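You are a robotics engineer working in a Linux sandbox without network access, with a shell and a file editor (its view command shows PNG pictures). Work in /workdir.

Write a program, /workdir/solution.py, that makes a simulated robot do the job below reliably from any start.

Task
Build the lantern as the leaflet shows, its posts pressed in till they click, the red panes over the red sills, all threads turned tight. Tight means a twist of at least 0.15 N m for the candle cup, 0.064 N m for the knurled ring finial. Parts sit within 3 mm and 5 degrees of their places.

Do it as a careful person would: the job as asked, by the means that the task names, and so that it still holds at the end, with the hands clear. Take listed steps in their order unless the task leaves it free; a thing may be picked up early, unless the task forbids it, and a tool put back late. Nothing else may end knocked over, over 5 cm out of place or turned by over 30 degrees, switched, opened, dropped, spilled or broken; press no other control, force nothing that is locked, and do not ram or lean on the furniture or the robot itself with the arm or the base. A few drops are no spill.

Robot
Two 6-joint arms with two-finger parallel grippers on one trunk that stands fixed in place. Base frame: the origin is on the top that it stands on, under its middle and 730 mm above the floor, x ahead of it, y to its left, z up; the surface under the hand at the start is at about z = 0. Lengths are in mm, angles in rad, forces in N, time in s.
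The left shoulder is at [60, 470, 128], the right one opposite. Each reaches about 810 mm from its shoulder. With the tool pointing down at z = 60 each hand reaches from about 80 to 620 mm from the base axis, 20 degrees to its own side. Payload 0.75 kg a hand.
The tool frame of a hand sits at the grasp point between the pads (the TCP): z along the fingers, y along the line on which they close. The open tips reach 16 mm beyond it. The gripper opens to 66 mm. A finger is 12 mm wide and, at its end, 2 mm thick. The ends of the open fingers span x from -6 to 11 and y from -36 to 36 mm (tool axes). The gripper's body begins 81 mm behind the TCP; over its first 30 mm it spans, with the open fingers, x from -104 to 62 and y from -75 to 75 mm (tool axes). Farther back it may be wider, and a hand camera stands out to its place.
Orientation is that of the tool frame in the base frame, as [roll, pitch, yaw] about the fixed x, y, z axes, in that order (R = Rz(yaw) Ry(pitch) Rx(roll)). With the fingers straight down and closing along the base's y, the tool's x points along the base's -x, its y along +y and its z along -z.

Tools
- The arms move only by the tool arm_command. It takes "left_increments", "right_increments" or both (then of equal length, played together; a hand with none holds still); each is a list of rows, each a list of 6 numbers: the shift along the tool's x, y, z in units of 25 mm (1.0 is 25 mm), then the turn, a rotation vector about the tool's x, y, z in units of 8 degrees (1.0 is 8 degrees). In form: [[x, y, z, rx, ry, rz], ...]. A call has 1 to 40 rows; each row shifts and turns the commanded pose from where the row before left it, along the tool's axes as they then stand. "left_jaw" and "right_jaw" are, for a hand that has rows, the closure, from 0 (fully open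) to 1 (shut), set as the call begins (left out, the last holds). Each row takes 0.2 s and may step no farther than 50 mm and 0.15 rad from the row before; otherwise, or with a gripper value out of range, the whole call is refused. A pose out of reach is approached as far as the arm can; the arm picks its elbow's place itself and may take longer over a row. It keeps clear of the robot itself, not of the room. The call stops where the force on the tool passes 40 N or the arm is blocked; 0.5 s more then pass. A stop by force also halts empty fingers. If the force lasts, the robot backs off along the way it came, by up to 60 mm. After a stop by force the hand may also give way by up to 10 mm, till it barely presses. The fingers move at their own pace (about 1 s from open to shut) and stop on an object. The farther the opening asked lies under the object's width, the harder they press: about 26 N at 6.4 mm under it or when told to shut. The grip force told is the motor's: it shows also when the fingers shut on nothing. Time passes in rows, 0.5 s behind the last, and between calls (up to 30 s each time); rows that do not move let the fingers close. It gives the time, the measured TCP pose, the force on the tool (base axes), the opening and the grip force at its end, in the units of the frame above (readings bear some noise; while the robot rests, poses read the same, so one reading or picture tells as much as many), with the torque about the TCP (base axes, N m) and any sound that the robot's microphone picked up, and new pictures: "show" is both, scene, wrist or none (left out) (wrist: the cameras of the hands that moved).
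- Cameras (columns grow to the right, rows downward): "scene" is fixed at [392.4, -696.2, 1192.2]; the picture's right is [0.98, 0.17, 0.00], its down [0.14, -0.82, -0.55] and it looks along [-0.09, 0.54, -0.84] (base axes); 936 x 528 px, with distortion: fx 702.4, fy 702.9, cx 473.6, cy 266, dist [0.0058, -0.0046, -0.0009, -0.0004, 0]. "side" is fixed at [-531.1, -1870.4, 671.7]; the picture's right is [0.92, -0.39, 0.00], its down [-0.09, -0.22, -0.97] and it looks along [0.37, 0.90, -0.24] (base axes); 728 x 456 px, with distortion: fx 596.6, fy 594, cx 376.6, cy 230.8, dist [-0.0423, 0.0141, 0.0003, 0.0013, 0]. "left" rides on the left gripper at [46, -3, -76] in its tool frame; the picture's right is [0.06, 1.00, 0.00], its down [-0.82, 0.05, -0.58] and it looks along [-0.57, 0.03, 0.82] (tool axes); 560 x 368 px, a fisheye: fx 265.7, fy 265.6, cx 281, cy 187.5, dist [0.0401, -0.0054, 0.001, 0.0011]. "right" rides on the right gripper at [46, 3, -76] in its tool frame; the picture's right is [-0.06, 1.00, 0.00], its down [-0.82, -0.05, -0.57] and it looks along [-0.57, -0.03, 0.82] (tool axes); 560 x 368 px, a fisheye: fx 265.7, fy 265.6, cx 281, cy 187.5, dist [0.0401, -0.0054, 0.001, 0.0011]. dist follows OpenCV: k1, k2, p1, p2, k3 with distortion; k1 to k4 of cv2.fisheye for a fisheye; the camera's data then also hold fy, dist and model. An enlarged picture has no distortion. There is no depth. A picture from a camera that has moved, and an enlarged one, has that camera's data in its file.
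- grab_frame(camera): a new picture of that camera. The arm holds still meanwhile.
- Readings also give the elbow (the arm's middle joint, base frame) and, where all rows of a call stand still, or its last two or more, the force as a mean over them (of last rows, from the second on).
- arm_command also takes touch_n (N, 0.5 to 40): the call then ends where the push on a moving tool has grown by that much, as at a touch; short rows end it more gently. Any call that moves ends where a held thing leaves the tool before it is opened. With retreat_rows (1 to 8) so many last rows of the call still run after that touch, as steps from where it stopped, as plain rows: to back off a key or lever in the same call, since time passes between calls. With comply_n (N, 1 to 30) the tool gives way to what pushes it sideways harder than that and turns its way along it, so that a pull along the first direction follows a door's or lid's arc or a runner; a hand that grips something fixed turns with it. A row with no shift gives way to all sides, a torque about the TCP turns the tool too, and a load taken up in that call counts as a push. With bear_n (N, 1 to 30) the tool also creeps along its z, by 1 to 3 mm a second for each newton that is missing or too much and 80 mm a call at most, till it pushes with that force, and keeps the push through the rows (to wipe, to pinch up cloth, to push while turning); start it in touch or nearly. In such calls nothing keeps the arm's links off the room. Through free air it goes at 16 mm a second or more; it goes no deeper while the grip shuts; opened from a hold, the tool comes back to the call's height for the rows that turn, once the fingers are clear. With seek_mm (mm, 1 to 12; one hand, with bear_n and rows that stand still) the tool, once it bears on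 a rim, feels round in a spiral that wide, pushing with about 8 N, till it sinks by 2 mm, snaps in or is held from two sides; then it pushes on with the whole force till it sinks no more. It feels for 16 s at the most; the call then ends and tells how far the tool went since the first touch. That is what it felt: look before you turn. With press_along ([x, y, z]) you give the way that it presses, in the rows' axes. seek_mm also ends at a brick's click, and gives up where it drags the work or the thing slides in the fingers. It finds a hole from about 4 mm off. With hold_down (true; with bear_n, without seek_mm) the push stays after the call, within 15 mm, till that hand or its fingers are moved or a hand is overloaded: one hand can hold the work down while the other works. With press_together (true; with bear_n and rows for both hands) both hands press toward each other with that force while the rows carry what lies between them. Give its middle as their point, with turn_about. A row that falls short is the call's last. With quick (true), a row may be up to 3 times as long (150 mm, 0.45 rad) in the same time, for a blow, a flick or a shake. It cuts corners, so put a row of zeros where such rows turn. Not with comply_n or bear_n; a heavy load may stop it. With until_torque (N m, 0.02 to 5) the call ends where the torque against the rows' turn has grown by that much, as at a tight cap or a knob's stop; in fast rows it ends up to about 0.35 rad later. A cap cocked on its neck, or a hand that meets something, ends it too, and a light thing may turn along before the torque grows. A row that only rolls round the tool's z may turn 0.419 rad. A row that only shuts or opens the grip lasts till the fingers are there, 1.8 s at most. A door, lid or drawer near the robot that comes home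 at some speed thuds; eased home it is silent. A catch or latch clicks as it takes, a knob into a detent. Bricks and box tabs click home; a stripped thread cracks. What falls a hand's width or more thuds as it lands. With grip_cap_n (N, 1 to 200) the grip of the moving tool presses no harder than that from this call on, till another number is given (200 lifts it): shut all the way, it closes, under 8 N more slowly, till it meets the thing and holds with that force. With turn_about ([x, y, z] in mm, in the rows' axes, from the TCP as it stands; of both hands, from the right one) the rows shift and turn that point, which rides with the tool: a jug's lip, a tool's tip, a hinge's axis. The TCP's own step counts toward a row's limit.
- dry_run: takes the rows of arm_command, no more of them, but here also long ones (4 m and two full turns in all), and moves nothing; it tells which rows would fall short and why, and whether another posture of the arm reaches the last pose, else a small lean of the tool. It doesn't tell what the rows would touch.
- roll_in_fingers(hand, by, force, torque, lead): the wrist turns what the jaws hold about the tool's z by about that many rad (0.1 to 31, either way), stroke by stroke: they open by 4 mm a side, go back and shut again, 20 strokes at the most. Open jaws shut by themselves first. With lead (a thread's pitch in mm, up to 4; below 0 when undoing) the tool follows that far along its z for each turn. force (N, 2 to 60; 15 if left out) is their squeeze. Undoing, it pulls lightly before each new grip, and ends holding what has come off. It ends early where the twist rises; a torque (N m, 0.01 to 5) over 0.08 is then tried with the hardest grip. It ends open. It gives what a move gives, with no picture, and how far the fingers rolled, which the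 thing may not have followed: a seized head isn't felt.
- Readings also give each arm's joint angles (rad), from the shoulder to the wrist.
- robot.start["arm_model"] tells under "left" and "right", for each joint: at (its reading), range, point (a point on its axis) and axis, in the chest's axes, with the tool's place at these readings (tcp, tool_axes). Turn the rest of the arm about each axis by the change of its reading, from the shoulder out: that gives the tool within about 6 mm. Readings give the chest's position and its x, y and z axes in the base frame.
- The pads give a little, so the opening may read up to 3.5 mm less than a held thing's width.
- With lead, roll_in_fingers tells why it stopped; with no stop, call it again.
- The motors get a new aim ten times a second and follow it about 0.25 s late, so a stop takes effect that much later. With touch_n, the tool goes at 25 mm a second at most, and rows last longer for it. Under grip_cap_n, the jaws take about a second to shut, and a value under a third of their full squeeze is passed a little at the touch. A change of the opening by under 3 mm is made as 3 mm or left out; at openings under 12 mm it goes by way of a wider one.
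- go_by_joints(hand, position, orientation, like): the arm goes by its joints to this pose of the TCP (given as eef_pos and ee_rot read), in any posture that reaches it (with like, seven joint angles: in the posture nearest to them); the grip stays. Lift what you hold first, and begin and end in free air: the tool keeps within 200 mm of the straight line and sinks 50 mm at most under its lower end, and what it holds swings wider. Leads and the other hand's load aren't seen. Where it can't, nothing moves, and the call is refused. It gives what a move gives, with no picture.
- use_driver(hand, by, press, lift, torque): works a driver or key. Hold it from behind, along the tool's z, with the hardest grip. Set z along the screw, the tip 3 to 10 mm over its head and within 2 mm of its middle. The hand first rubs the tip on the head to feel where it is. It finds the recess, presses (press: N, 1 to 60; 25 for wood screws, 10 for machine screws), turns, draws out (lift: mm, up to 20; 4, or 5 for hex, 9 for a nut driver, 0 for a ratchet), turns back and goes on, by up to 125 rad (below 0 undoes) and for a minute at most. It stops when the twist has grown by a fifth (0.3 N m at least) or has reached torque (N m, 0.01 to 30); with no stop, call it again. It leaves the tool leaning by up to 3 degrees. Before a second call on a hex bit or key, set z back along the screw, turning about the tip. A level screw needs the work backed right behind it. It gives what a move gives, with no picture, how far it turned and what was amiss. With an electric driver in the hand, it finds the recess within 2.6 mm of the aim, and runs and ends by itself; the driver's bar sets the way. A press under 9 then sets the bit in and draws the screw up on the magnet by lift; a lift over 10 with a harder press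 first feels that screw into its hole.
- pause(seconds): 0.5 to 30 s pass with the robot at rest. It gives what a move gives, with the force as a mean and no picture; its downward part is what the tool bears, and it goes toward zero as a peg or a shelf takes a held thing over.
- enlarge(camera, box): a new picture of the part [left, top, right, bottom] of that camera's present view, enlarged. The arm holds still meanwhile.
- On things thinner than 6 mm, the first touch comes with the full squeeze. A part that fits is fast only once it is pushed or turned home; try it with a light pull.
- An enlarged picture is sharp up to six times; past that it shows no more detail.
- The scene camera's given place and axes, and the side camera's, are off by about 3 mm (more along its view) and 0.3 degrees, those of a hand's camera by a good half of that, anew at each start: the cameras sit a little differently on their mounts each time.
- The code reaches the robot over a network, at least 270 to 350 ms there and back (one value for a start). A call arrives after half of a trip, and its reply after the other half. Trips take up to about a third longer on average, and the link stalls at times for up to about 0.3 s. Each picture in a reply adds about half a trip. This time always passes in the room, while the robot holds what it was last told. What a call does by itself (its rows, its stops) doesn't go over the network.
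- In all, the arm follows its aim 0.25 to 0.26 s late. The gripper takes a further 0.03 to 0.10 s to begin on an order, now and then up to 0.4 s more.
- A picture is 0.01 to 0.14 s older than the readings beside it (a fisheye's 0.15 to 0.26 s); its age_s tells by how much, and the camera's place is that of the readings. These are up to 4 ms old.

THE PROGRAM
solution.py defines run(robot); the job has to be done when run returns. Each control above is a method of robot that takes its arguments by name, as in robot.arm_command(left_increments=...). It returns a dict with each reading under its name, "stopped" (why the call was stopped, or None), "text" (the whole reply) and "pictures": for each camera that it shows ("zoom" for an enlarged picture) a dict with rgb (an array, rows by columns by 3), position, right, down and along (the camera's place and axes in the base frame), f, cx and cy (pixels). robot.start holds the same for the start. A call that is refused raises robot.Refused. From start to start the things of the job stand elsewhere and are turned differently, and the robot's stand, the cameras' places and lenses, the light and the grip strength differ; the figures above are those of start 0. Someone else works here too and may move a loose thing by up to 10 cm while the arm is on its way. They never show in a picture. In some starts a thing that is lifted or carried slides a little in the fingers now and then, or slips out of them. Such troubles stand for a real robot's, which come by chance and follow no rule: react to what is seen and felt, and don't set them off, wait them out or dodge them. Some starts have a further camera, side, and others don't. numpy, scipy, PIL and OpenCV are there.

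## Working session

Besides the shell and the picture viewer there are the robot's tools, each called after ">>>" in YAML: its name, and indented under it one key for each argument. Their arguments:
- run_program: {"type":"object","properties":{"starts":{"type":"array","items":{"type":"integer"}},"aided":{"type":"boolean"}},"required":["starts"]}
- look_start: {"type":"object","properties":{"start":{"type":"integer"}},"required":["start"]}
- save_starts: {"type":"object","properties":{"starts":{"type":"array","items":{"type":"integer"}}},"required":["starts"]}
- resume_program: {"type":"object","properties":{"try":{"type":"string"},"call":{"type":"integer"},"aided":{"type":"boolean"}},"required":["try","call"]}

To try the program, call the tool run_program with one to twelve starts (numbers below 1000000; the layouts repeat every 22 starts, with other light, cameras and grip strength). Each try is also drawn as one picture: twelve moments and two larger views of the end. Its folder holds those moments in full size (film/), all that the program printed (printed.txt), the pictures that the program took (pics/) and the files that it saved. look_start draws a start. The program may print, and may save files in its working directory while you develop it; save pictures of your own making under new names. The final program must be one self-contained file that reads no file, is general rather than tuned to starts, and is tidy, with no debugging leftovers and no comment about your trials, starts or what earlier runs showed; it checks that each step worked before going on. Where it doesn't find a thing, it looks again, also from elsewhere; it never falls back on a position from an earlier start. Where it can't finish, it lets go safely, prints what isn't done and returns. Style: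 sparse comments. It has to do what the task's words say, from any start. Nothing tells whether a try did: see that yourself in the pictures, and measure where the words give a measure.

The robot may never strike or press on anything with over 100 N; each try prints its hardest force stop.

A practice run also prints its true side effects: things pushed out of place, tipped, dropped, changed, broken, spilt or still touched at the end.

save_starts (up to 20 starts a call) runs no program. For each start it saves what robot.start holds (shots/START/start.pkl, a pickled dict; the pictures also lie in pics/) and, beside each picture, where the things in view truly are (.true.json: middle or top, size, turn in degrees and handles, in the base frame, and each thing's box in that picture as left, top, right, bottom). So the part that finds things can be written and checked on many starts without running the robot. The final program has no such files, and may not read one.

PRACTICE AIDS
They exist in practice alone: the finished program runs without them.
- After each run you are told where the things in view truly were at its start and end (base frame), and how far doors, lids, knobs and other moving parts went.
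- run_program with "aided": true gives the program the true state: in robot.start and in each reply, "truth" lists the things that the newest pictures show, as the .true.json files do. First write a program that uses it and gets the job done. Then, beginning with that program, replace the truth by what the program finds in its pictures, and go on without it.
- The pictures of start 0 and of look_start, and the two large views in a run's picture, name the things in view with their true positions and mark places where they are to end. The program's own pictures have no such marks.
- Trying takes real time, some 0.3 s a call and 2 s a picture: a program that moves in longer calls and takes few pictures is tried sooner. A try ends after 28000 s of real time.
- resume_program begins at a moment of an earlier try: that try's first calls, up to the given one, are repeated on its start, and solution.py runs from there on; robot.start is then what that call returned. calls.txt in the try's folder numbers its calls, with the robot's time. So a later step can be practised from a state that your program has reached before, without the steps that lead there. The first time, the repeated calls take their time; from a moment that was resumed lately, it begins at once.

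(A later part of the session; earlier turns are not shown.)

>>> run_program:
  starts: [156,159,166,167,170,172,154,163,168,175,155,158]

```text
start 156: the program ran to its end; ended at 854 s after 262 calls; force stops 0; side effects: none; picture: runs/031_start156/film.png
truly, at the start (base frame, mm): red glass pane middle [270.0, -135.0, 60.0], turned -92.0 degrees; brass flower panel middle [266.0, -225.0, 60.0], turned -92.0 degrees; red glass pane middle [345.0, -138.0, 60.0], turned -92.0 degrees; brass flower panel middle [341.0, -228.0, 60.0], turned -92.0 degrees; red glass pane middle [420.0, -141.0, 60.0], turned -92.0 degrees; brass flower panel middle [416.0, -231.0, 60.0], turned -92.0 degrees; pillar candle middle [135.0, -329.0, 18.0], turned 90.0 degrees; crown ring middle [454.0, 236.0, 15.0], turned -92.0 degrees; lantern dome middle [458.0, 479.0, 55.0], turned -13.0 degrees; fluted post middle [261.0, 231.0, 73.0], turned -92.0 degrees; fluted post middle [264.0, 291.0, 73.0], turned -92.0 degrees; fluted post middle [266.0, 351.0, 73.0], turned -92.0 degrees; fluted post middle [326.0, 228.0, 73.0], turned -92.0 degrees; fluted post middle [328.0, 288.0, 73.0], turned -92.0 degrees; fluted post middle [331.0, 348.0, 73.0], turned -92.0 degrees; candle cup middle [216.0, 492.0, 15.0], turned 153.0 degrees
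truly, at the end (base frame, mm): red glass pane middle [269.0, -135.0, 60.0], turned -92.0 degrees; brass flower panel middle [266.0, -225.0, 60.0], turned -92.0 degrees; red glass pane middle [344.0, -138.0, 60.0], turned -92.0 degrees; brass flower panel middle [341.0, -228.0, 60.0], turned -92.0 degrees; red glass pane middle [419.0, -141.0, 60.0], turned -92.0 degrees; brass flower panel middle [416.0, -231.0, 60.0], turned -92.0 degrees; pillar candle middle [139.0, -364.0, 18.0], turned -91.0 degrees; crown ring middle [455.0, 236.0, 15.0], turned -92.0 degrees; lantern dome middle [459.0, 479.0, 55.0], turned -13.0 degrees; fluted post middle [261.0, 231.0, 73.0], turned -92.0 degrees; fluted post middle [264.0, 291.0, 73.0], turned -92.0 degrees; fluted post middle [266.0, 351.0, 73.0], turned -92.0 degrees; fluted post middle [326.0, 228.0, 73.0], turned -92.0 degrees; fluted post middle [329.0, 288.0, 73.0], turned -92.0 degrees; fluted post middle [331.0, 348.0, 73.0], turned -92.0 degrees; candle cup middle [372.0, 59.0, 34.0], turned 78.0 degrees
Not finished: no way to grip the candle. Not in place: post, post, post, post, post, post, red pane, red pane, red pane, brass pane, brass pane, brass pane, dome, crown ring, candle, finial.

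start 159: the program ran to its end; ended at 2320 s after 984 calls; force stops 0; side effects: none; picture: runs/031_start159/film.png
truly, at the start (base frame, mm): red glass pane middle [287.0, -147.0, 60.0], turned -92.0 degrees; brass flower panel middle [283.0, -237.0, 60.0], turned -92.0 degrees; red glass pane middle [362.0, -149.0, 60.0], turned -92.0 degrees; brass flower panel middle [358.0, -239.0, 60.0], turned -92.0 degrees; red glass pane middle [437.0, -152.0, 60.0], turned -92.0 degrees; brass flower panel middle [433.0, -242.0, 60.0], turned -92.0 degrees; pillar candle middle [237.0, -250.0, 33.0], turned 3.0 degrees; crown ring middle [470.0, 225.0, 15.0], turned -92.0 degrees; lantern dome middle [383.0, 468.0, 55.0], turned -125.0 degrees; fluted post middle [277.0, 219.0, 73.0], turned -92.0 degrees; fluted post middle [279.0, 279.0, 73.0], turned -92.0 degrees; fluted post middle [282.0, 339.0, 73.0], turned -92.0 degrees; fluted post middle [342.0, 217.0, 73.0], turned -92.0 degrees; fluted post middle [344.0, 277.0, 73.0], turned -92.0 degrees; fluted post middle [347.0, 336.0, 73.0], turned -92.0 degrees; candle cup middle [180.0, 295.0, 15.0], turned 4.0 degrees
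truly, at the end (base frame, mm): red glass pane middle [413.0, 107.0, 85.0], turned -32.0 degrees; brass flower panel middle [351.0, 7.0, 85.0], turned -32.0 degrees; red glass pane middle [410.0, 5.0, 85.0], turned -152.0 degrees; brass flower panel middle [441.0, 56.0, 85.0], turned -92.0 degrees; red glass pane middle [323.0, 59.0, 85.0], turned -92.0 degrees; brass flower panel middle [354.0, 110.0, 85.0], turned -152.0 degrees; pillar candle middle [382.0, 56.0, 56.0], turned 66.0 degrees; crown ring middle [382.0, 57.0, 141.0], turned -32.0 degrees; lantern dome middle [382.0, 57.0, 185.0], turned 145.0 degrees; fluted post middle [384.0, 125.0, 82.0], turned -152.0 degrees; fluted post middle [324.0, 93.0, 82.0], turned -32.0 degrees; fluted post middle [440.0, 21.0, 82.0], turned -92.0 degrees; fluted post middle [322.0, 25.0, 82.0], turned -152.0 degrees; fluted post middle [442.0, 89.0, 82.0], turned -152.0 degrees; fluted post middle [380.0, -11.0, 82.0], turned -92.0 degrees; candle cup middle [382.0, 57.0, 34.0], turned 121.0 degrees
The lantern is built.

start 166: the program ran to its end; ended at 1998 s after 853 calls; force stops 0; side effects: none; picture: runs/031_start166/film.png
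truly, at the start (base frame, mm): red glass pane middle [222.0, -141.0, 60.0], turned -92.0 degrees; brass flower panel middle [220.0, -231.0, 60.0], turned -92.0 degrees; red glass pane middle [297.0, -143.0, 60.0], turned -92.0 degrees; brass flower panel middle [294.0, -233.0, 60.0], turned -92.0 degrees; red glass pane middle [372.0, -145.0, 60.0], turned -92.0 degrees; brass flower panel middle [369.0, -235.0, 60.0], turned -92.0 degrees; pillar candle middle [148.0, -300.0, 33.0], turned -132.0 degrees; crown ring middle [403.0, 232.0, 15.0], turned -92.0 degrees; lantern dome middle [419.0, 481.0, 54.0], turned -47.0 degrees; fluted post middle [209.0, 225.0, 73.0], turned -92.0 degrees; fluted post middle [211.0, 285.0, 73.0], turned -92.0 degrees; fluted post middle [213.0, 345.0, 73.0], turned -92.0 degrees; fluted post middle [274.0, 223.0, 73.0], turned -92.0 degrees; fluted post middle [276.0, 283.0, 73.0], turned -92.0 degrees; fluted post middle [278.0, 343.0, 73.0], turned -92.0 degrees; candle cup middle [262.0, 456.0, 25.0], turned 18.0 degrees
truly, at the end (base frame, mm): red glass pane middle [351.0, 107.0, 85.0], turned -34.0 degrees; brass flower panel middle [286.0, 9.0, 85.0], turned -33.0 degrees; red glass pane middle [346.0, 5.0, 85.0], turned -154.0 degrees; brass flower panel middle [378.0, 54.0, 85.0], turned -93.0 degrees; brass flower panel middle [293.0, 111.0, 85.0], turned -154.0 degrees; pillar candle middle [320.0, 57.0, 56.0], turned -29.0 degrees; crown ring middle [319.0, 59.0, 141.0], turned -94.0 degrees; lantern dome middle [319.0, 59.0, 185.0], turned -96.0 degrees; fluted post middle [323.0, 126.0, 82.0], turned -32.0 degrees; fluted post middle [262.0, 95.0, 82.0], turned 28.0 degrees; fluted post middle [258.0, 27.0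, 82.0], turned -33.0 degrees; fluted post middle [380.0, 88.0, 82.0], turned -32.0 degrees; fluted post middle [315.0, -10.0, 82.0], turned -33.0 degrees; fluted post middle [376.0, 20.0, 82.0], turned -93.0 degrees; candle cup middle [319.0, 58.0, 34.0], turned -14.0 degrees; knurled ring finial middle [319.0, 59.0, 245.0], turned -51.0 degrees
The lantern is built.

start 167: the program ran to its end; ended at 2105 s after 890 calls; force stops 0; side effects: none; picture: runs/031_start167/film.png
truly, at the start (base frame, mm): red glass pane middle [254.0, -123.0, 60.0], turned -92.0 degrees; brass flower panel middle [251.0, -213.0, 60.0], turned -92.0 degrees; red glass pane middle [329.0, -126.0, 60.0], turned -92.0 degrees; brass flower panel middle [326.0, -216.0, 60.0], turned -92.0 degrees; red glass pane middle [404.0, -128.0, 60.0], turned -92.0 degrees; brass flower panel middle [401.0, -218.0, 60.0], turned -92.0 degrees; pillar candle middle [201.0, -219.0, 33.0], turned 31.0 degrees; crown ring middle [436.0, 249.0, 15.0], turned -92.0 degrees; lantern dome middle [486.0, 440.0, 57.0], turned 62.0 degrees; fluted post middle [243.0, 242.0, 73.0], turned -92.0 degrees; fluted post middle [245.0, 302.0, 73.0], turned -92.0 degrees; fluted post middle [247.0, 362.0, 73.0], turned -92.0 degrees; fluted post middle [308.0, 240.0, 73.0], turned -92.0 degrees; fluted post middle [310.0, 300.0, 73.0], turned -92.0 degrees; fluted post middle [312.0, 360.0, 73.0], turned -92.0 degrees; candle cup middle [268.0, 501.0, 15.0], turned -112.0 degrees
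truly, at the end (base frame, mm): red glass pane middle [383.0, 123.0, 85.0], turned -33.0 degrees; brass flower panel middle [320.0, 24.0, 85.0], turned -33.0 degrees; red glass pane middle [379.0, 21.0, 85.0], turned -153.0 degrees; brass flower panel middle [411.0, 71.0, 85.0], turned -93.0 degrees; brass flower panel middle [325.0, 125.0, 85.0], turned -153.0 degrees; pillar candle middle [352.0, 74.0, 56.0], turned 89.0 degrees; crown ring middle [352.0, 73.0, 141.0], turned -94.0 degrees; lantern dome middle [352.0, 73.0, 185.0], turned 24.0 degrees; fluted post middle [295.0, 110.0, 82.0], turned -32.0 degrees; fluted post middle [355.0, 141.0, 82.0], turned -32.0 degrees; fluted post middle [409.0, 36.0, 82.0], turned -93.0 degrees; fluted post middle [291.0, 42.0, 82.0], turned -153.0 degrees; fluted post middle [413.0, 104.0, 82.0], turned -153.0 degrees; fluted post middle [349.0, 5.0, 82.0], turned -93.0 degrees; candle cup middle [352.0, 73.0, 34.0], turned 115.0 degrees; knurled ring finial middle [352.0, 73.0, 245.0], turned -176.0 degrees
The lantern is built.

start 170: the program ran to its end; ended at 2027 s after 863 calls; force stops 0; side effects: none; picture: runs/031_start170/film.png
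truly, at the start (base frame, mm): red glass pane middle [253.0, -121.0, 60.0], turned -89.0 degrees; brass flower panel middle [255.0, -211.0, 60.0], turned -89.0 degrees; red glass pane middle [328.0, -119.0, 60.0], turned -89.0 degrees; brass flower panel middle [330.0, -209.0, 60.0], turned -89.0 degrees; red glass pane middle [403.0, -117.0, 60.0], turned -89.0 degrees; brass flower panel middle [405.0, -207.0, 60.0], turned -89.0 degrees; pillar candle middle [216.0, -209.0, 33.0], turned 146.0 degrees; crown ring middle [413.0, 261.0, 15.0], turned -89.0 degrees; lantern dome middle [458.0, 509.0, 53.0], turned -52.0 degrees; fluted post middle [220.0, 244.0, 73.0], turned -89.0 degrees; fluted post middle [219.0, 304.0, 73.0], turned -89.0 degrees; fluted post middle [217.0, 364.0, 73.0], turned -89.0 degrees; fluted post middle [285.0, 245.0, 73.0], turned -89.0 degrees; fluted post middle [284.0, 305.0, 73.0], turned -89.0 degrees; fluted post middle [282.0, 365.0, 73.0], turned -89.0 degrees; candle cup middle [220.0, 471.0, 25.0], turned 39.0 degrees
truly, at the end (base frame, mm): red glass pane middle [367.0, 136.0, 85.0], turned -28.0 degrees; brass flower panel middle [311.0, 32.0, 85.0], turned -28.0 degrees; red glass pane middle [280.0, 82.0, 85.0], turned -88.0 degrees; brass flower panel middle [309.0, 134.0, 85.0], turned 32.0 degrees; red glass pane middle [371.0, 34.0, 85.0], turned -148.0 degrees; brass flower panel middle [398.0, 87.0, 85.0], turned -88.0 degrees; pillar candle middle [339.0, 85.0, 56.0], turned -178.0 degrees; crown ring middle [340.0, 84.0, 141.0], turned -149.0 degrees; lantern dome middle [340.0, 84.0, 185.0], turned -151.0 degrees; fluted post middle [280.0, 116.0, 82.0], turned -29.0 degrees; fluted post middle [337.0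, 152.0, 82.0], turned -28.0 degrees; fluted post middle [282.0, 48.0, 82.0], turned -29.0 degrees; fluted post middle [400.0, 52.0, 82.0], turned -88.0 degrees; fluted post middle [397.0, 120.0, 82.0], turned -86.0 degrees; fluted post middle [342.0, 16.0, 82.0], turned -88.0 degrees; candle cup middle [340.0, 84.0, 34.0], turned -32.0 degrees
The lantern is built.

start 172: the program ran to its end; ended at 2362 s after 999 calls; force stops 0; side effects: none; picture: runs/031_start172/film.png
truly, at the start (base frame, mm): red glass pane middle [235.0, -162.0, 60.0], turned -98.0 degrees; brass flower panel middle [222.0, -251.0, 60.0], turned -98.0 degrees; red glass pane middle [309.0, -173.0, 60.0], turned -98.0 degrees; brass flower panel middle [297.0, -262.0, 60.0], turned -98.0 degrees; red glass pane middle [384.0, -184.0, 60.0], turned -98.0 degrees; brass flower panel middle [371.0, -273.0, 60.0], turned -98.0 degrees; pillar candle middle [148.0, -358.0, 33.0], turned -75.0 degrees; crown ring middle [457.0, 188.0, 15.0], turned -98.0 degrees; lantern dome middle [468.0, 411.0, 57.0], turned 149.0 degrees; fluted post middle [264.0, 202.0, 73.0], turned -98.0 degrees; fluted post middle [273.0, 262.0, 73.0], turned -98.0 degrees; fluted post middle [281.0, 321.0, 73.0], turned -98.0 degrees; fluted post middle [328.0, 193.0, 73.0], turned -98.0 degrees; fluted post middle [337.0, 252.0, 73.0], turned -98.0 degrees; fluted post middle [346.0, 312.0, 73.0], turned -98.0 degrees; candle cup middle [164.0, 226.0, 15.0], turned 169.0 degrees
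truly, at the end (base frame, mm): red glass pane middle [393.0, 68.0, 85.0], turned -39.0 degrees; brass flower panel middle [413.0, 13.0, 85.0], turned -99.0 degrees; red glass pane middle [297.0, 32.0, 85.0], turned -99.0 degrees; brass flower panel middle [334.0, 77.0, 85.0], turned -160.0 degrees; red glass pane middle [376.0, -32.0, 85.0], turned -159.0 degrees; brass flower panel middle [317.0, -23.0, 85.0], turned -39.0 degrees; pillar candle middle [354.0, 22.0, 56.0], turned 22.0 degrees; crown ring middle [355.0, 22.0, 141.0], turned -40.0 degrees; lantern dome middle [355.0, 22.0, 185.0], turned 78.0 degrees; fluted post middle [302.0, 66.0, 82.0], turned -99.0 degrees; fluted post middle [419.0, 46.0, 82.0], turned -101.0 degrees; fluted post middle [407.0, -21.0, 82.0], turned -100.0 degrees; fluted post middle [366.0, 90.0, 82.0], turned -159.0 degrees; fluted post middle [291.0, -2.0, 82.0], turned -100.0 degrees; fluted post middle [344.0, -45.0, 82.0], turned -100.0 degrees; candle cup middle [355.0, 22.0, 34.0], turned -179.0 degrees
The lantern is built.

start 154: the program ran to its end; ended at 2474 s after 989 calls; force stops 0; side effects: none; picture: runs/031_start154/film.png
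truly, at the start (base frame, mm): red glass pane middle [281.0, -101.0, 60.0], turned -87.0 degrees; brass flower panel middle [286.0, -191.0, 60.0], turned -87.0 degrees; red glass pane middle [356.0, -97.0, 60.0], turned -87.0 degrees; brass flower panel middle [361.0, -187.0, 60.0], turned -87.0 degrees; red glass pane middle [430.0, -92.0, 60.0], turned -87.0 degrees; brass flower panel middle [436.0, -182.0, 60.0], turned -87.0 degrees; pillar candle middle [239.0, -332.0, 23.0], turned -111.0 degrees; crown ring middle [427.0, 286.0, 15.0], turned -87.0 degrees; lantern dome middle [380.0, 527.0, 55.0], turned -167.0 degrees; fluted post middle [235.0, 262.0, 73.0], turned -87.0 degrees; fluted post middle [232.0, 322.0, 73.0], turned -87.0 degrees; fluted post middle [228.0, 381.0, 73.0], turned -87.0 degrees; fluted post middle [300.0, 266.0, 73.0], turned -87.0 degrees; fluted post middle [297.0, 326.0, 73.0], turned -87.0 degrees; fluted post middle [293.0, 385.0, 73.0], turned -87.0 degrees; candle cup middle [90.0, 333.0, 15.0], turned 16.0 degrees
truly, at the end (base frame, mm): red glass pane middle [386.0, 157.0, 85.0], turned -26.0 degrees; brass flower panel middle [334.0, 52.0, 85.0], turned -26.0 degrees; red glass pane middle [301.0, 100.0, 85.0], turned -86.0 degrees; brass flower panel middle [327.0, 154.0, 85.0], turned 34.0 degrees; red glass pane middle [393.0, 56.0, 85.0], turned -146.0 degrees; brass flower panel middle [418.0, 109.0, 85.0], turned -85.0 degrees; pillar candle middle [361.0, 105.0, 56.0], turned -171.0 degrees; crown ring middle [360.0, 105.0, 141.0], turned -86.0 degrees; lantern dome middle [360.0, 105.0, 185.0], turned 92.0 degrees; fluted post middle [299.0, 134.0, 82.0], turned -26.0 degrees; fluted post middle [355.0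, 172.0, 82.0], turned -26.0 degrees; fluted post middle [421.0, 75.0, 82.0], turned -88.0 degrees; fluted post middle [416.0, 143.0, 82.0], turned -86.0 degrees; fluted post middle [304.0, 66.0, 82.0], turned -86.0 degrees; fluted post middle [365.0, 37.0, 82.0], turned -86.0 degrees; candle cup middle [360.0, 105.0, 34.0], turned 92.0 degrees
The lantern is built.

start 163: the program ran to its end; ended at 1978 s after 848 calls; force stops 0; side effects: none; picture: runs/031_start163/film.png
truly, at the start (base frame, mm): red glass pane middle [294.0, -136.0, 60.0], turned -87.0 degrees; brass flower panel middle [298.0, -225.0, 60.0], turned -87.0 degrees; red glass pane middle [369.0, -132.0, 60.0], turned -87.0 degrees; brass flower panel middle [373.0, -222.0, 60.0], turned -87.0 degrees; red glass pane middle [443.0, -128.0, 60.0], turned -87.0 degrees; brass flower panel middle [448.0, -218.0, 60.0], turned -87.0 degrees; pillar candle middle [244.0, -224.0, 33.0], turned -90.0 degrees; crown ring middle [445.0, 250.0, 15.0], turned -87.0 degrees; lantern dome middle [482.0, 469.0, 54.0], turned -38.0 degrees; fluted post middle [252.0, 228.0, 73.0], turned -87.0 degrees; fluted post middle [250.0, 288.0, 73.0], turned -87.0 degrees; fluted post middle [247.0, 348.0, 73.0], turned -87.0 degrees; fluted post middle [317.0, 231.0, 73.0], turned -87.0 degrees; fluted post middle [315.0, 291.0, 73.0], turned -87.0 degrees; fluted post middle [312.0, 351.0, 73.0], turned -87.0 degrees; candle cup middle [98.0, 316.0, 15.0], turned 128.0 degrees
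truly, at the end (base frame, mm): red glass pane middle [402.0, 122.0, 85.0], turned -28.0 degrees; brass flower panel middle [347.0, 18.0, 85.0], turned -28.0 degrees; red glass pane middle [406.0, 20.0, 85.0], turned -148.0 degrees; brass flower panel middle [343.0, 120.0, 85.0], turned -148.0 degrees; red glass pane middle [316.0, 68.0, 85.0], turned -88.0 degrees; brass flower panel middle [433.0, 72.0, 85.0], turned -88.0 degrees; pillar candle middle [375.0, 69.0, 56.0], turned -42.0 degrees; crown ring middle [374.0, 70.0, 141.0], turned -89.0 degrees; lantern dome middle [374.0, 70.0, 185.0], turned -91.0 degrees; fluted post middle [372.0, 138.0, 82.0], turned -27.0 degrees; fluted post middle [314.0, 102.0, 82.0], turned -28.0 degrees; fluted post middle [317.0, 34.0, 82.0], turned -28.0 degrees; fluted post middle [434.0, 38.0, 82.0], turned -148.0 degrees; fluted post middle [432.0, 106.0, 82.0], turned -28.0 degrees; fluted post middle [376.0, 2.0, 82.0], turned -88.0 degrees; candle cup middle [374.0, 70.0, 34.0], turned -137.0 degrees
The lantern is built.

start 168: the program ran to its end; ended at 2443 s after 979 calls; force stops 0; side effects: none; picture: runs/031_start168/film.png
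truly, at the start (base frame, mm): red glass pane middle [251.0, -193.0, 60.0], turned -93.0 degrees; brass flower panel middle [247.0, -283.0, 60.0], turned -93.0 degrees; red glass pane middle [326.0, -197.0, 60.0], turned -93.0 degrees; brass flower panel middle [322.0, -287.0, 60.0], turned -93.0 degrees; red glass pane middle [401.0, -200.0, 60.0], turned -93.0 degrees; brass flower panel middle [397.0, -290.0, 60.0], turned -93.0 degrees; pillar candle middle [177.0, -339.0, 33.0], turned -163.0 degrees; crown ring middle [438.0, 176.0, 15.0], turned -93.0 degrees; lantern dome middle [479.0, 387.0, 57.0], turned 107.0 degrees; fluted post middle [244.0, 172.0, 73.0], turned -93.0 degrees; fluted post middle [247.0, 232.0, 73.0], turned -93.0 degrees; fluted post middle [250.0, 292.0, 73.0], turned -93.0 degrees; fluted post middle [309.0, 169.0, 73.0], turned -93.0 degrees; fluted post middle [312.0, 229.0, 73.0], turned -93.0 degrees; fluted post middle [315.0, 289.0, 73.0], turned -93.0 degrees; candle cup middle [186.0, 306.0, 15.0], turned -167.0 degrees
truly, at the end (base frame, mm): red glass pane middle [385.0, 55.0, 85.0], turned -35.0 degrees; brass flower panel middle [315.0, -40.0, 85.0], turned 144.0 degrees; red glass pane middle [375.0, -47.0, 85.0], turned -155.0 degrees; brass flower panel middle [409.0, 2.0, 85.0], turned -95.0 degrees; red glass pane middle [291.0, 13.0, 85.0], turned -95.0 degrees; brass flower panel middle [325.0, 61.0, 85.0], turned -155.0 degrees; pillar candle middle [350.0, 6.0, 56.0], turned -153.0 degrees; crown ring middle [350.0, 7.0, 141.0], turned 24.0 degrees; lantern dome middle [350.0, 7.0, 185.0], turned 82.0 degrees; fluted post middle [405.0, -32.0, 82.0], turned 144.0 degrees; fluted post middle [356.0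, 75.0, 82.0], turned 24.0 degrees; fluted post middle [294.0, 46.0, 82.0], turned 24.0 degrees; fluted post middle [343.0, -61.0, 82.0], turned -156.0 degrees; fluted post middle [412.0, 35.0, 82.0], turned -35.0 degrees; fluted post middle [288.0, -21.0, 82.0], turned -35.0 degrees; candle cup middle [350.0, 7.0, 34.0], turned 12.0 degrees
The lantern is built.

start 175: the program ran to its end; ended at 2072 s after 880 calls; force stops 0; side effects: none; picture: runs/031_start175/film.png
truly, at the start (base frame, mm): red glass pane middle [258.0, -156.0, 60.0], turned -98.0 degrees; brass flower panel middle [246.0, -245.0, 60.0], turned -98.0 degrees; red glass pane middle [333.0, -166.0, 60.0], turned -98.0 degrees; brass flower panel middle [320.0, -256.0, 60.0], turned -98.0 degrees; red glass pane middle [407.0, -176.0, 60.0], turned -98.0 degrees; brass flower panel middle [395.0, -266.0, 60.0], turned -98.0 degrees; pillar candle middle [196.0, -266.0, 33.0], turned 3.0 degrees; crown ring middle [477.0, 195.0, 15.0], turned -98.0 degrees; lantern dome middle [525.0, 436.0, 54.0], turned -59.0 degrees; fluted post middle [284.0, 209.0, 73.0], turned -98.0 degrees; fluted post middle [292.0, 268.0, 73.0], turned -98.0 degrees; fluted post middle [300.0, 327.0, 73.0], turned -98.0 degrees; fluted post middle [349.0, 200.0, 73.0], turned -98.0 degrees; fluted post middle [357.0, 259.0, 73.0], turned -98.0 degrees; fluted post middle [365.0, 319.0, 73.0], turned -98.0 degrees; candle cup middle [195.0, 350.0, 15.0], turned -40.0 degrees
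truly, at the end (base frame, mm): red glass pane middle [411.0, 80.0, 85.0], turned -36.0 degrees; brass flower panel middle [340.0, -14.0, 85.0], turned -36.0 degrees; red glass pane middle [400.0, -20.0, 85.0], turned -157.0 degrees; red glass pane middle [317.0, 40.0, 85.0], turned -96.0 degrees; brass flower panel middle [353.0, 88.0, 85.0], turned -156.0 degrees; pillar candle middle [376.0, 34.0, 56.0], turned 60.0 degrees; crown ring middle [376.0, 34.0, 141.0], turned -37.0 degrees; lantern dome middle [376.0, 34.0, 185.0], turned -100.0 degrees; fluted post middle [383.0, 101.0, 82.0], turned -97.0 degrees; fluted post middle [438.0, 61.0, 82.0], turned -96.0 degrees; fluted post middle [430.0, -7.0, 82.0], turned -97.0 degrees; fluted post middle [321.0, 74.0, 82.0], turned -97.0 degrees; fluted post middle [313.0, 7.0, 82.0], turned -97.0 degrees; fluted post middle [368.0, -34.0, 82.0], turned -96.0 degrees; candle cup middle [376.0, 34.0, 34.0], turned -17.0 degrees; knurled ring finial middle [376.0, 34.0, 245.0], turned -104.0 degrees
The lantern is built.

start 155: the program ran to its end; ended at 2295 s after 981 calls; force stops 0; side effects: none; picture: runs/031_start155/film.png
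truly, at the start (base frame, mm): red glass pane middle [289.0, -181.0, 60.0], turned -91.0 degrees; brass flower panel middle [288.0, -271.0, 60.0], turned -91.0 degrees; red glass pane middle [364.0, -182.0, 60.0], turned -91.0 degrees; brass flower panel middle [363.0, -272.0, 60.0], turned -91.0 degrees; red glass pane middle [439.0, -183.0, 60.0], turned -91.0 degrees; brass flower panel middle [438.0, -273.0, 60.0], turned -91.0 degrees; pillar candle middle [230.0, -428.0, 18.0], turned 177.0 degrees; crown ring middle [464.0, 194.0, 15.0], turned -91.0 degrees; lantern dome middle [510.0, 395.0, 57.0], turned -47.0 degrees; fluted post middle [271.0, 184.0, 73.0], turned -91.0 degrees; fluted post middle [272.0, 244.0, 73.0], turned -91.0 degrees; fluted post middle [273.0, 304.0, 73.0], turned -91.0 degrees; fluted post middle [336.0, 183.0, 73.0], turned -91.0 degrees; fluted post middle [337.0, 243.0, 73.0], turned -91.0 degrees; fluted post middle [337.0, 303.0, 73.0], turned -91.0 degrees; candle cup middle [256.0, 443.0, 15.0], turned -81.0 degrees
truly, at the end (base frame, mm): brass flower panel middle [350.0, -31.0, 85.0], turned -34.0 degrees; red glass pane middle [410.0, -34.0, 85.0], turned -154.0 degrees; brass flower panel middle [442.0, 15.0, 85.0], turned -94.0 degrees; red glass pane middle [324.0, 22.0, 85.0], turned -94.0 degrees; brass flower panel middle [358.0, 71.0, 85.0], turned -154.0 degrees; pillar candle middle [384.0, 19.0, 56.0], turned -63.0 degrees; crown ring middle [383.0, 18.0, 141.0], turned -35.0 degrees; lantern dome middle [383.0, 18.0, 185.0], turned -97.0 degrees; fluted post middle [379.0, -49.0, 82.0], turned 148.0 degrees; fluted post middle [388.0, 86.0, 82.0], turned 146.0 degrees; fluted post middle [327.0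, 56.0, 82.0], turned -33.0 degrees; fluted post middle [440.0, -19.0, 82.0], turned -153.0 degrees; fluted post middle [322.0, -12.0, 82.0], turned -35.0 degrees; fluted post middle [444.0, 48.0, 82.0], turned -33.0 degrees; candle cup middle [383.0, 18.0, 34.0], turned -53.0 degrees; knurled ring finial middle [383.0, 18.0, 245.0], turned 67.0 degrees
The lantern is built.

start 158: the program ran to its end; ended at 2188 s after 952 calls; force stops 0; side effects: none; picture: runs/031_start158/film.png
truly, at the start (base frame, mm): red glass pane middle [250.0, -147.0, 60.0], turned -96.0 degrees; brass flower panel middle [241.0, -236.0, 60.0], turned -96.0 degrees; red glass pane middle [324.0, -154.0, 60.0], turned -96.0 degrees; brass flower panel middle [315.0, -244.0, 60.0], turned -96.0 degrees; red glass pane middle [399.0, -162.0, 60.0], turned -96.0 degrees; brass flower panel middle [390.0, -251.0, 60.0], turned -96.0 degrees; pillar candle middle [111.0, -265.0, 18.0], turned 77.0 degrees; crown ring middle [456.0, 212.0, 15.0], turned -96.0 degrees; lantern dome middle [550.0, 384.0, 57.0], turned 179.0 degrees; fluted post middle [263.0, 219.0, 73.0], turned -96.0 degrees; fluted post middle [269.0, 278.0, 73.0], turned -96.0 degrees; fluted post middle [274.0, 338.0, 73.0], turned -96.0 degrees; fluted post middle [327.0, 212.0, 73.0], turned -96.0 degrees; fluted post middle [333.0, 272.0, 73.0], turned -96.0 degrees; fluted post middle [339.0, 332.0, 73.0], turned -96.0 degrees; candle cup middle [343.0, 455.0, 25.0], turned 95.0 degrees
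truly, at the end (base frame, mm): red glass pane middle [395.0, 94.0, 85.0], turned -35.0 degrees; brass flower panel middle [328.0, -4.0, 85.0], turned -35.0 degrees; red glass pane middle [387.0, -8.0, 85.0], turned -155.0 degrees; brass flower panel middle [421.0, 41.0, 85.0], turned -95.0 degrees; red glass pane middle [303.0, 51.0, 85.0], turned -95.0 degrees; brass flower panel middle [336.0, 99.0, 85.0], turned -155.0 degrees; pillar candle middle [362.0, 46.0, 56.0], turned -40.0 degrees; crown ring middle [361.0, 45.0, 141.0], turned -36.0 degrees; lantern dome middle [361.0, 45.0, 185.0], turned 142.0 degrees; fluted post middle [367.0, 113.0, 82.0], turned -155.0 degrees; fluted post middle [306.0, 84.0, 82.0], turned -35.0 degrees; fluted post middle [417.0, 6.0, 82.0], turned -95.0 degrees; fluted post middle [300.0, 17.0, 82.0], turned -155.0 degrees; fluted post middle [423.0, 74.0, 82.0], turned -155.0 degrees; fluted post middle [356.0, -22.0, 82.0], turned -94.0 degrees; candle cup middle [361.0, 45.0, 34.0], turned 49.0 degrees
The lantern is built.
```

```bash
cd /workdir && cmp solution.py runs/031_start156/solution.py && cp -r src old/src031; cp solution.py old/solution031.py; ls -la --time-style=full-iso runs/031*/film.png runs/031*/solution.py | awk '{print $7,$9}'; ls runs/031_start156 runs/031_start156/pics | tr '\n' ' ' | cut -c1-2500; echo; sed -n '150,262p' runs/031_start156/calls.txt | cut -c1-150
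```

```text
00:00:00.000000000 runs/031_start154/film.png
00:09:13.732831229 runs/031_start154/solution.py
00:00:00.000000000 runs/031_start155/film.png
00:09:10.395065522 runs/031_start155/solution.py
00:00:00.000000000 runs/031_start156/film.png
00:08:45.293281887 runs/031_start156/solution.py
00:00:00.000000000 runs/031_start158/film.png
00:09:17.375558004 runs/031_start158/solution.py
00:00:00.000000000 runs/031_start159/film.png
00:09:16.751669788 runs/031_start159/solution.py
00:00:00.000000000 runs/031_start163/film.png
00:08:46.207379411 runs/031_start163/solution.py
00:00:00.000000000 runs/031_start166/film.png
00:09:46.004881392 runs/031_start166/solution.py
00:00:00.000000000 runs/031_start167/film.png
00:09:41.089964316 runs/031_start167/solution.py
00:00:00.000000000 runs/031_start168/film.png
00:08:44.320531382 runs/031_start168/solution.py
00:00:00.000000000 runs/031_start170/film.png
00:09:42.538621082 runs/031_start170/solution.py
00:00:00.000000000 runs/031_start172/film.png
00:08:46.090355768 runs/031_start172/solution.py
00:00:00.000000000 runs/031_start175/film.png
00:09:46.776384024 runs/031_start175/solution.py
runs/031_start156: calls.txt film film.png pics printed.txt solution.py  runs/031_start156/pics: 000_left.json 000_left.png 000_right.json 000_right.png 000_scene.json 000_scene.png 000_side.json 000_side.png 001_scene.json 001_scene.png 002_left.json 002_left.png 003_right.json 003_right.png 006_left.json 006_left.png 007_zoom.json 007_zoom.png 008_zoom.json 008_zoom.png 009_zoom.json 009_zoom.png 011_zoom.json 011_zoom.png 012_zoom.json 012_zoom.png 016_left.json 016_left.png 017_zoom.json 017_zoom.png 020_left.json 020_left.png 021_zoom.json 021_zoom.png 024_left.json 024_left.png 025_zoom.json 025_zoom.png 026_zoom.json 026_zoom.png 028_zoom.json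 028_zoom.png 029_zoom.json 029_zoom.png 031_left.json 031_left.png 033_zoom.json 033_zoom.png 036_left.json 036_left.png 039_left.json 039_left.png 040_zoom.json 040_zoom.png 041_zoom.json 041_zoom.png 044_left.json 044_left.png 046_zoom.json 046_zoom.png 050_left.json 050_left.png 051_zoom.json 051_zoom.png 054_right.json 054_right.png 056_right.json 056_right.png 057_right.json 057_right.png 060_left.json 060_left.png 063_left.json 063_left.png 070_left.json 070_left.png 072_left.json 072_left.png 075_left.json 075_left.png 083_left.json 083_left.png 086_left.json 086_left.png 090_left.json 090_left.png 096_left.json 096_left.png 098_left.json 098_left.png 101_left.json 101_left.png 102_zoom.json 102_zoom.png 103_zoom.json 103_zoom.png 105_left.json 105_left.png 106_zoom.json 106_zoom.png 109_left.json 109_left.png 111_left.json 111_left.png 115_left.json 115_left.png 118_left.json 118_left.png 120_zoom.json 120_zoom.png 126_zoom.json 126_zoom.png 128_zoom.json 128_zoom.png 134_left.json 134_left.png 144_left.json 144_left.png 153_left.json 153_left.png 165_left.json 165_left.png 176_left.json 176_left.png 188_left.json 188_left.png 220_left.json 220_left.png 252_left.json 252_left.png 253_zoom.json 253_zoom.png 255_right.json 255_right.png 256_zoom.json 256_zoom.png 258_right.json 258_right.png 260_right.json 260_right.png 273_left.json 273_left.png 275_right.json 275_right.png 276_zoom.json 276_zoom.png 278_right.json 278_right.png 279_zoom.json 279_zoom.png 280_right.json 280_right.png 281_zoom.json 281_zoom.png 282_left.json 282_left.png 284_right.json 284_right.png 285_zoom.json 285_zoom.png 286_left.json 286_left.png 287_right.json 287_right.png 288_zoom.json 288_zoom.png 289_left.json 289_left.png 291_right.json 291_right.png 292_zoom.json 292_zoom.png 293_left.json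 293_left.png 294_right.json 294_rig

150 459.5 s arm_command
151 461.7 s arm_command
152 470.5 s arm_command
153 471.5 s arm_command
154 473.1 s arm_command
155 482.0 s arm_command
156 483.1 s arm_command
157 483.4 s grab_frame
158 485.5 s arm_command
159 487.8 s arm_command
160 491.8 s arm_command
161 493.6 s arm_command
162 495.4 s arm_command
163 497.2 s arm_command
164 499.0 s arm_command
165 500.8 s arm_command
166 502.6 s arm_command
167 504.5 s arm_command
168 506.3 s arm_command
169 508.1 s arm_command
170 509.9 s arm_command
171 511.8 s arm_command
172 513.5 s arm_command
173 515.4 s arm_command
174 517.2 s arm_command
175 519.0 s arm_command
176 520.8 s arm_command
177 522.6 s arm_command
178 524.4 s arm_command
179 526.2 s arm_command
180 528.0 s arm_command
181 529.8 s arm_command
182 531.6 s arm_command
183 533.2 s arm_command
184 534.9 s arm_command
185 543.8 s arm_command
186 544.8 s arm_command
187 545.1 s grab_frame
188 547.3 s arm_command
189 549.1 s arm_command
190 551.0 s arm_command
191 553.2 s arm_command
192 555.6 s arm_command
193 557.5 s arm_command
194 559.3 s arm_command
195 561.1 s arm_command
196 562.9 s arm_command
197 564.7 s arm_command
198 566.6 s arm_command
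199 568.4 s arm_command
200 570.3 s arm_command
201 572.1 s arm_command
202 573.9 s arm_command
203 575.7 s arm_command
204 577.5 s arm_command
205 579.0 s pause
206 580.2 s pause
207 581.5 s pause
208 583.4 s arm_command
209 584.7 s pause
210 586.0 s pause
211 587.5 s pause
212 589.1 s arm_command
213 590.4 s pause
214 591.7 s pause
215 593.0 s pause
216 595.2 s arm_command
217 595.6 s grab_frame
218 596.3 s enlarge
219 603.7 s arm_command
220 604.0 s grab_frame
221 604.6 s enlarge
222 611.0 s arm_command
223 611.3 s grab_frame
224 613.6 s arm_command
225 613.9 s grab_frame
226 616.2 s arm_command
227 618.2 s arm_command
228 620.0 s arm_command
229 622.0 s arm_command
230 623.7 s arm_command
231 626.0 s arm_command
232 627.5 s arm_command
233 629.7 s arm_command
234 631.1 s arm_command
235 633.0 s arm_command
236 635.2 s arm_command
237 635.5 s grab_frame
238 639.8 s arm_command
239 640.1 s grab_frame
240 642.0 s enlarge
241 651.3 s arm_command
242 651.6 s grab_frame
243 652.2 s enlarge
244 654.9 s grab_frame
245 655.5 s enlarge
246 686.0 s grab_frame
247 686.8 s grab_frame
248 687.4 s enlarge
249 717.8 s grab_frame
250 718.6 s grab_frame
251 719.2 s enlarge
252 749.6 s grab_frame
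253 750.5 s grab_frame
254 751.1 s enlarge
255 781.6 s grab_frame
256 782.4 s grab_frame
257 783.2 s enlarge
258 813.6 s grab_frame
259 814.4 s grab_frame
260 815.0 s enlarge
261 849.1 s arm_command
262 853.8 s arm_command
```

View /workdir/runs/031_start156/film.png

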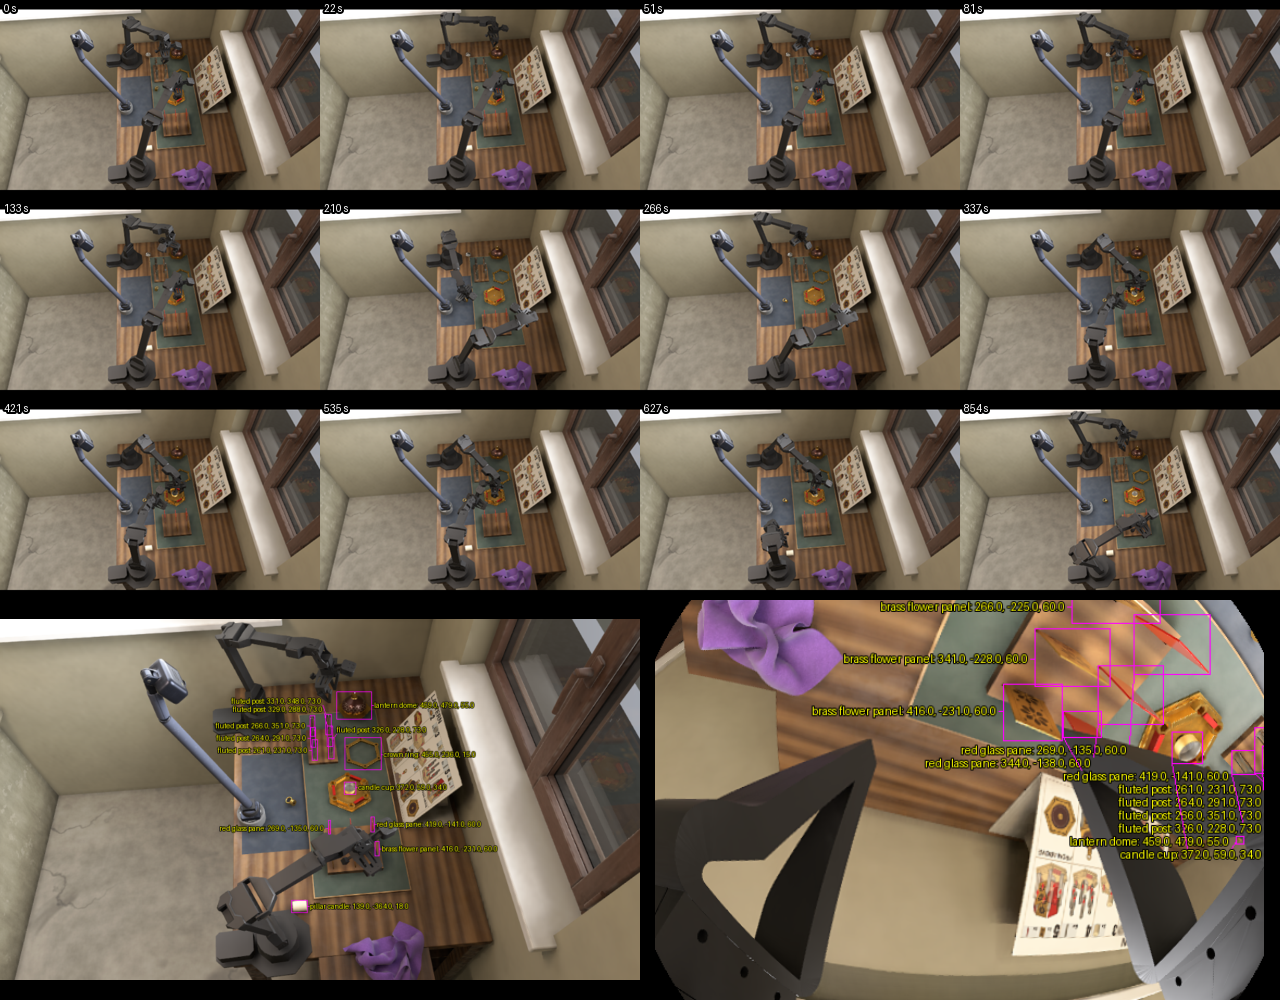

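```bash
cd /workdir && cmp solution.py old/solution031.py && echo same && wc solution.py && ls src && ls runs | tail -14
```

```text
same
  2244  13624 108984 solution.py
a_core.py
b_view.py
c_fit.py
d_parts.py
e_arm.py
f_kinds.py
g_bench.py
h_find.py
i_hands.py
j_job.py
030_start150
030_start153
031_start154
031_start155
031_start156
031_start158
031_start159
031_start163
031_start166
031_start167
031_start168
031_start170
031_start172
031_start175
```

```bash
cd /workdir && for d in runs/031_*; do echo "== $d"; tail -n 6 $d/printed.txt; ls $d; done
```

```text
== runs/031_start154
The lantern is built.
calls.txt
film
film.png
pics
printed.txt
solution.py
== runs/031_start155
The lantern is built.
calls.txt
film
film.png
pics
printed.txt
solution.py
== runs/031_start156
Not finished: no way to grip the candle. Not in place: post, post, post, post, post, post, red pane, red pane, red pane, brass pane, brass pane, brass pane, dome, crown ring, candle, finial.
calls.txt
film
film.png
pics
printed.txt
solution.py
== runs/031_start158
The lantern is built.
calls.txt
film
film.png
pics
printed.txt
solution.py
== runs/031_start159
The lantern is built.
calls.txt
film
film.png
pics
printed.txt
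solution.py
== runs/031_start163
The lantern is built.
calls.txt
film
film.png
pics
printed.txt
solution.py
== runs/031_start166
The lantern is built.
calls.txt
film
film.png
pics
printed.txt
solution.py
== runs/031_start167
The lantern is built.
calls.txt
film
film.png
pics
printed.txt
solution.py
== runs/031_start168
The lantern is built.
calls.txt
film
film.png
pics
printed.txt
solution.py
== runs/031_start170
The lantern is built.
calls.txt
film
film.png
pics
printed.txt
solution.py
== runs/031_start172
The lantern is built.
calls.txt
film
film.png
pics
printed.txt
solution.py
== runs/031_start175
The lantern is built.
calls.txt
film
film.png
pics
printed.txt
solution.py
```

```bash
cd /workdir && ls runs/031_start154/film && python -c "
from PIL import Image
import glob
for f in sorted(glob.glob('runs/031_start154/film/*'))+['runs/031_start154/film.png']:
    print(f, Image.open(f).size)
"; ls runs/031_start154/pics | tail -12; tail -n 12 runs/031_start154/calls.txt | cut -c1-260
```

```text
00_0s.png
01_54s.png
02_126s.png
03_241s.png
04_388s.png
05_611s.png
06_849s.png
07_1161s.png
08_1441s.png
09_1774s.png
10_2071s.png
11_2474s.png
runs/031_start154/film/00_0s.png (640, 400)
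runs/031_start154/film/01_54s.png (640, 400)
runs/031_start154/film/02_126s.png (640, 400)
runs/031_start154/film/03_241s.png (640, 400)
runs/031_start154/film/04_388s.png (640, 400)
runs/031_start154/film/05_611s.png (640, 400)
runs/031_start154/film/06_849s.png (640, 400)
runs/031_start154/film/07_1161s.png (640, 400)
runs/031_start154/film/08_1441s.png (640, 400)
runs/031_start154/film/09_1774s.png (640, 400)
runs/031_start154/film/10_2071s.png (640, 400)
runs/031_start154/film/11_2474s.png (640, 400)
runs/031_start154/film.png (1280, 1000)
968_left.json
968_left.png
973_left.json
973_left.png
978_left.json
978_left.png
984_left.json
984_left.png
989_left.json
989_left.png
996_left.json
996_left.png
978 2448.8 s arm_command
979 2449.0 s grab_frame
980 2451.9 s arm_command
981 2454.3 s arm_command
982 2456.3 s arm_command
983 2458.5 s arm_command
984 2458.8 s grab_frame
985 2461.9 s arm_command
986 2462.2 s grab_frame
987 2463.1 s enlarge
988 2470.3 s arm_command
989 2474.3 s arm_command
```

View /workdir/runs/031_start154/film.png

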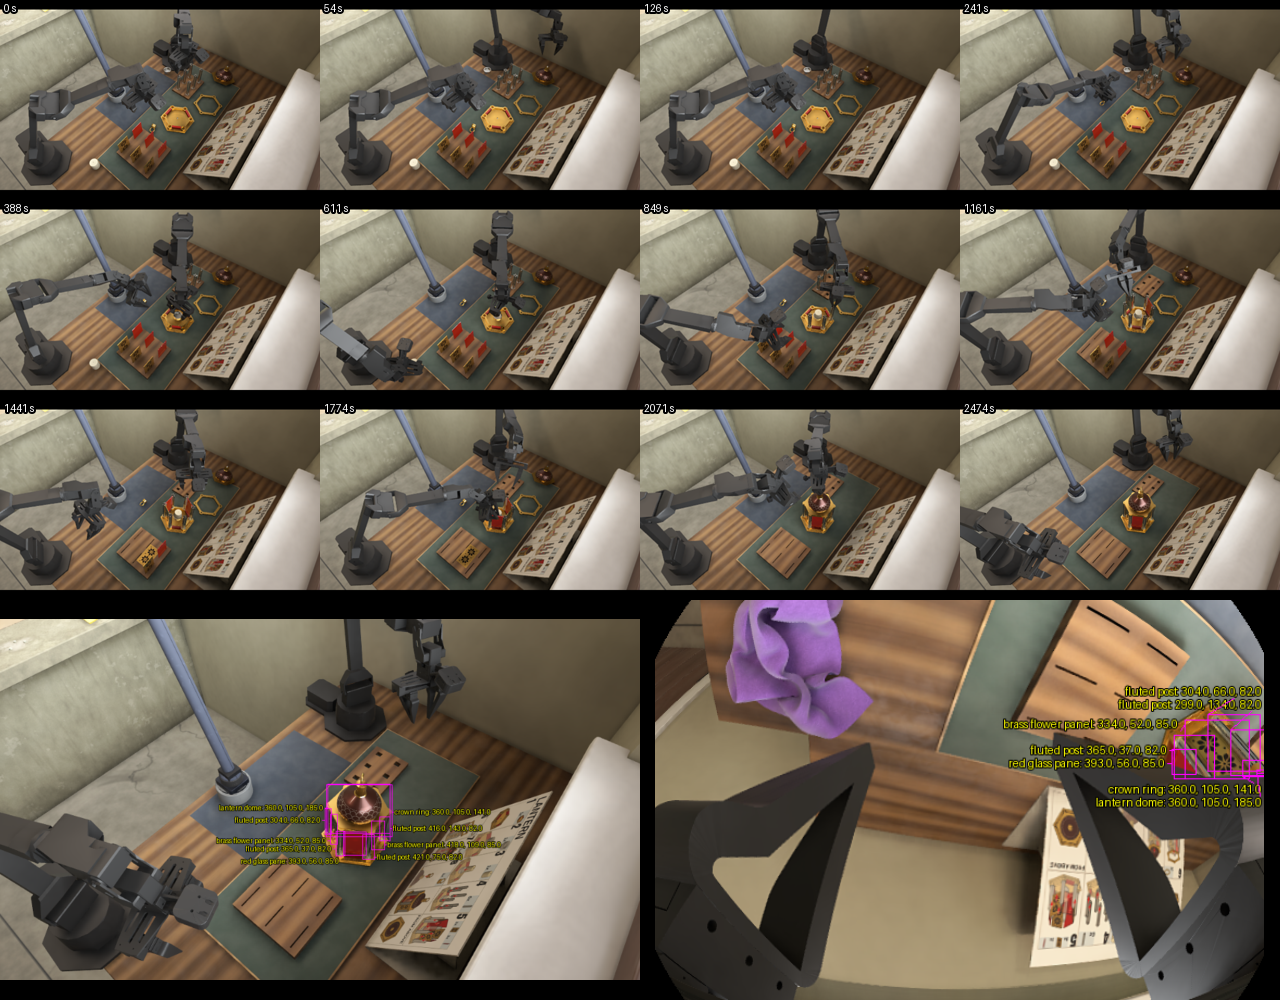

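```bash
cd /workdir && python -c "
from PIL import Image, ImageDraw
import glob
order=[156,159,166,167,170,172,154,163,168,175,155,158]
for part in (0,1):
    sheet=Image.new('RGB',(3*640,2*560))
    for i,s in enumerate(order[part*6:part*6+6]):
        f=sorted(glob.glob(f'runs/031_start{s}/film/*'))[-1]
        im=Image.open(f).convert('RGB').crop((170,60,510,358)).resize((640,560),Image.LANCZOS)
        ImageDraw.Draw(im).text((6,6),str(s),fill=(255,255,0))
        sheet.paste(im,((i%3)*640,(i//3)*560))
    sheet.save(f'ends031_{part}.png')
"
```

```text
(no output)
```

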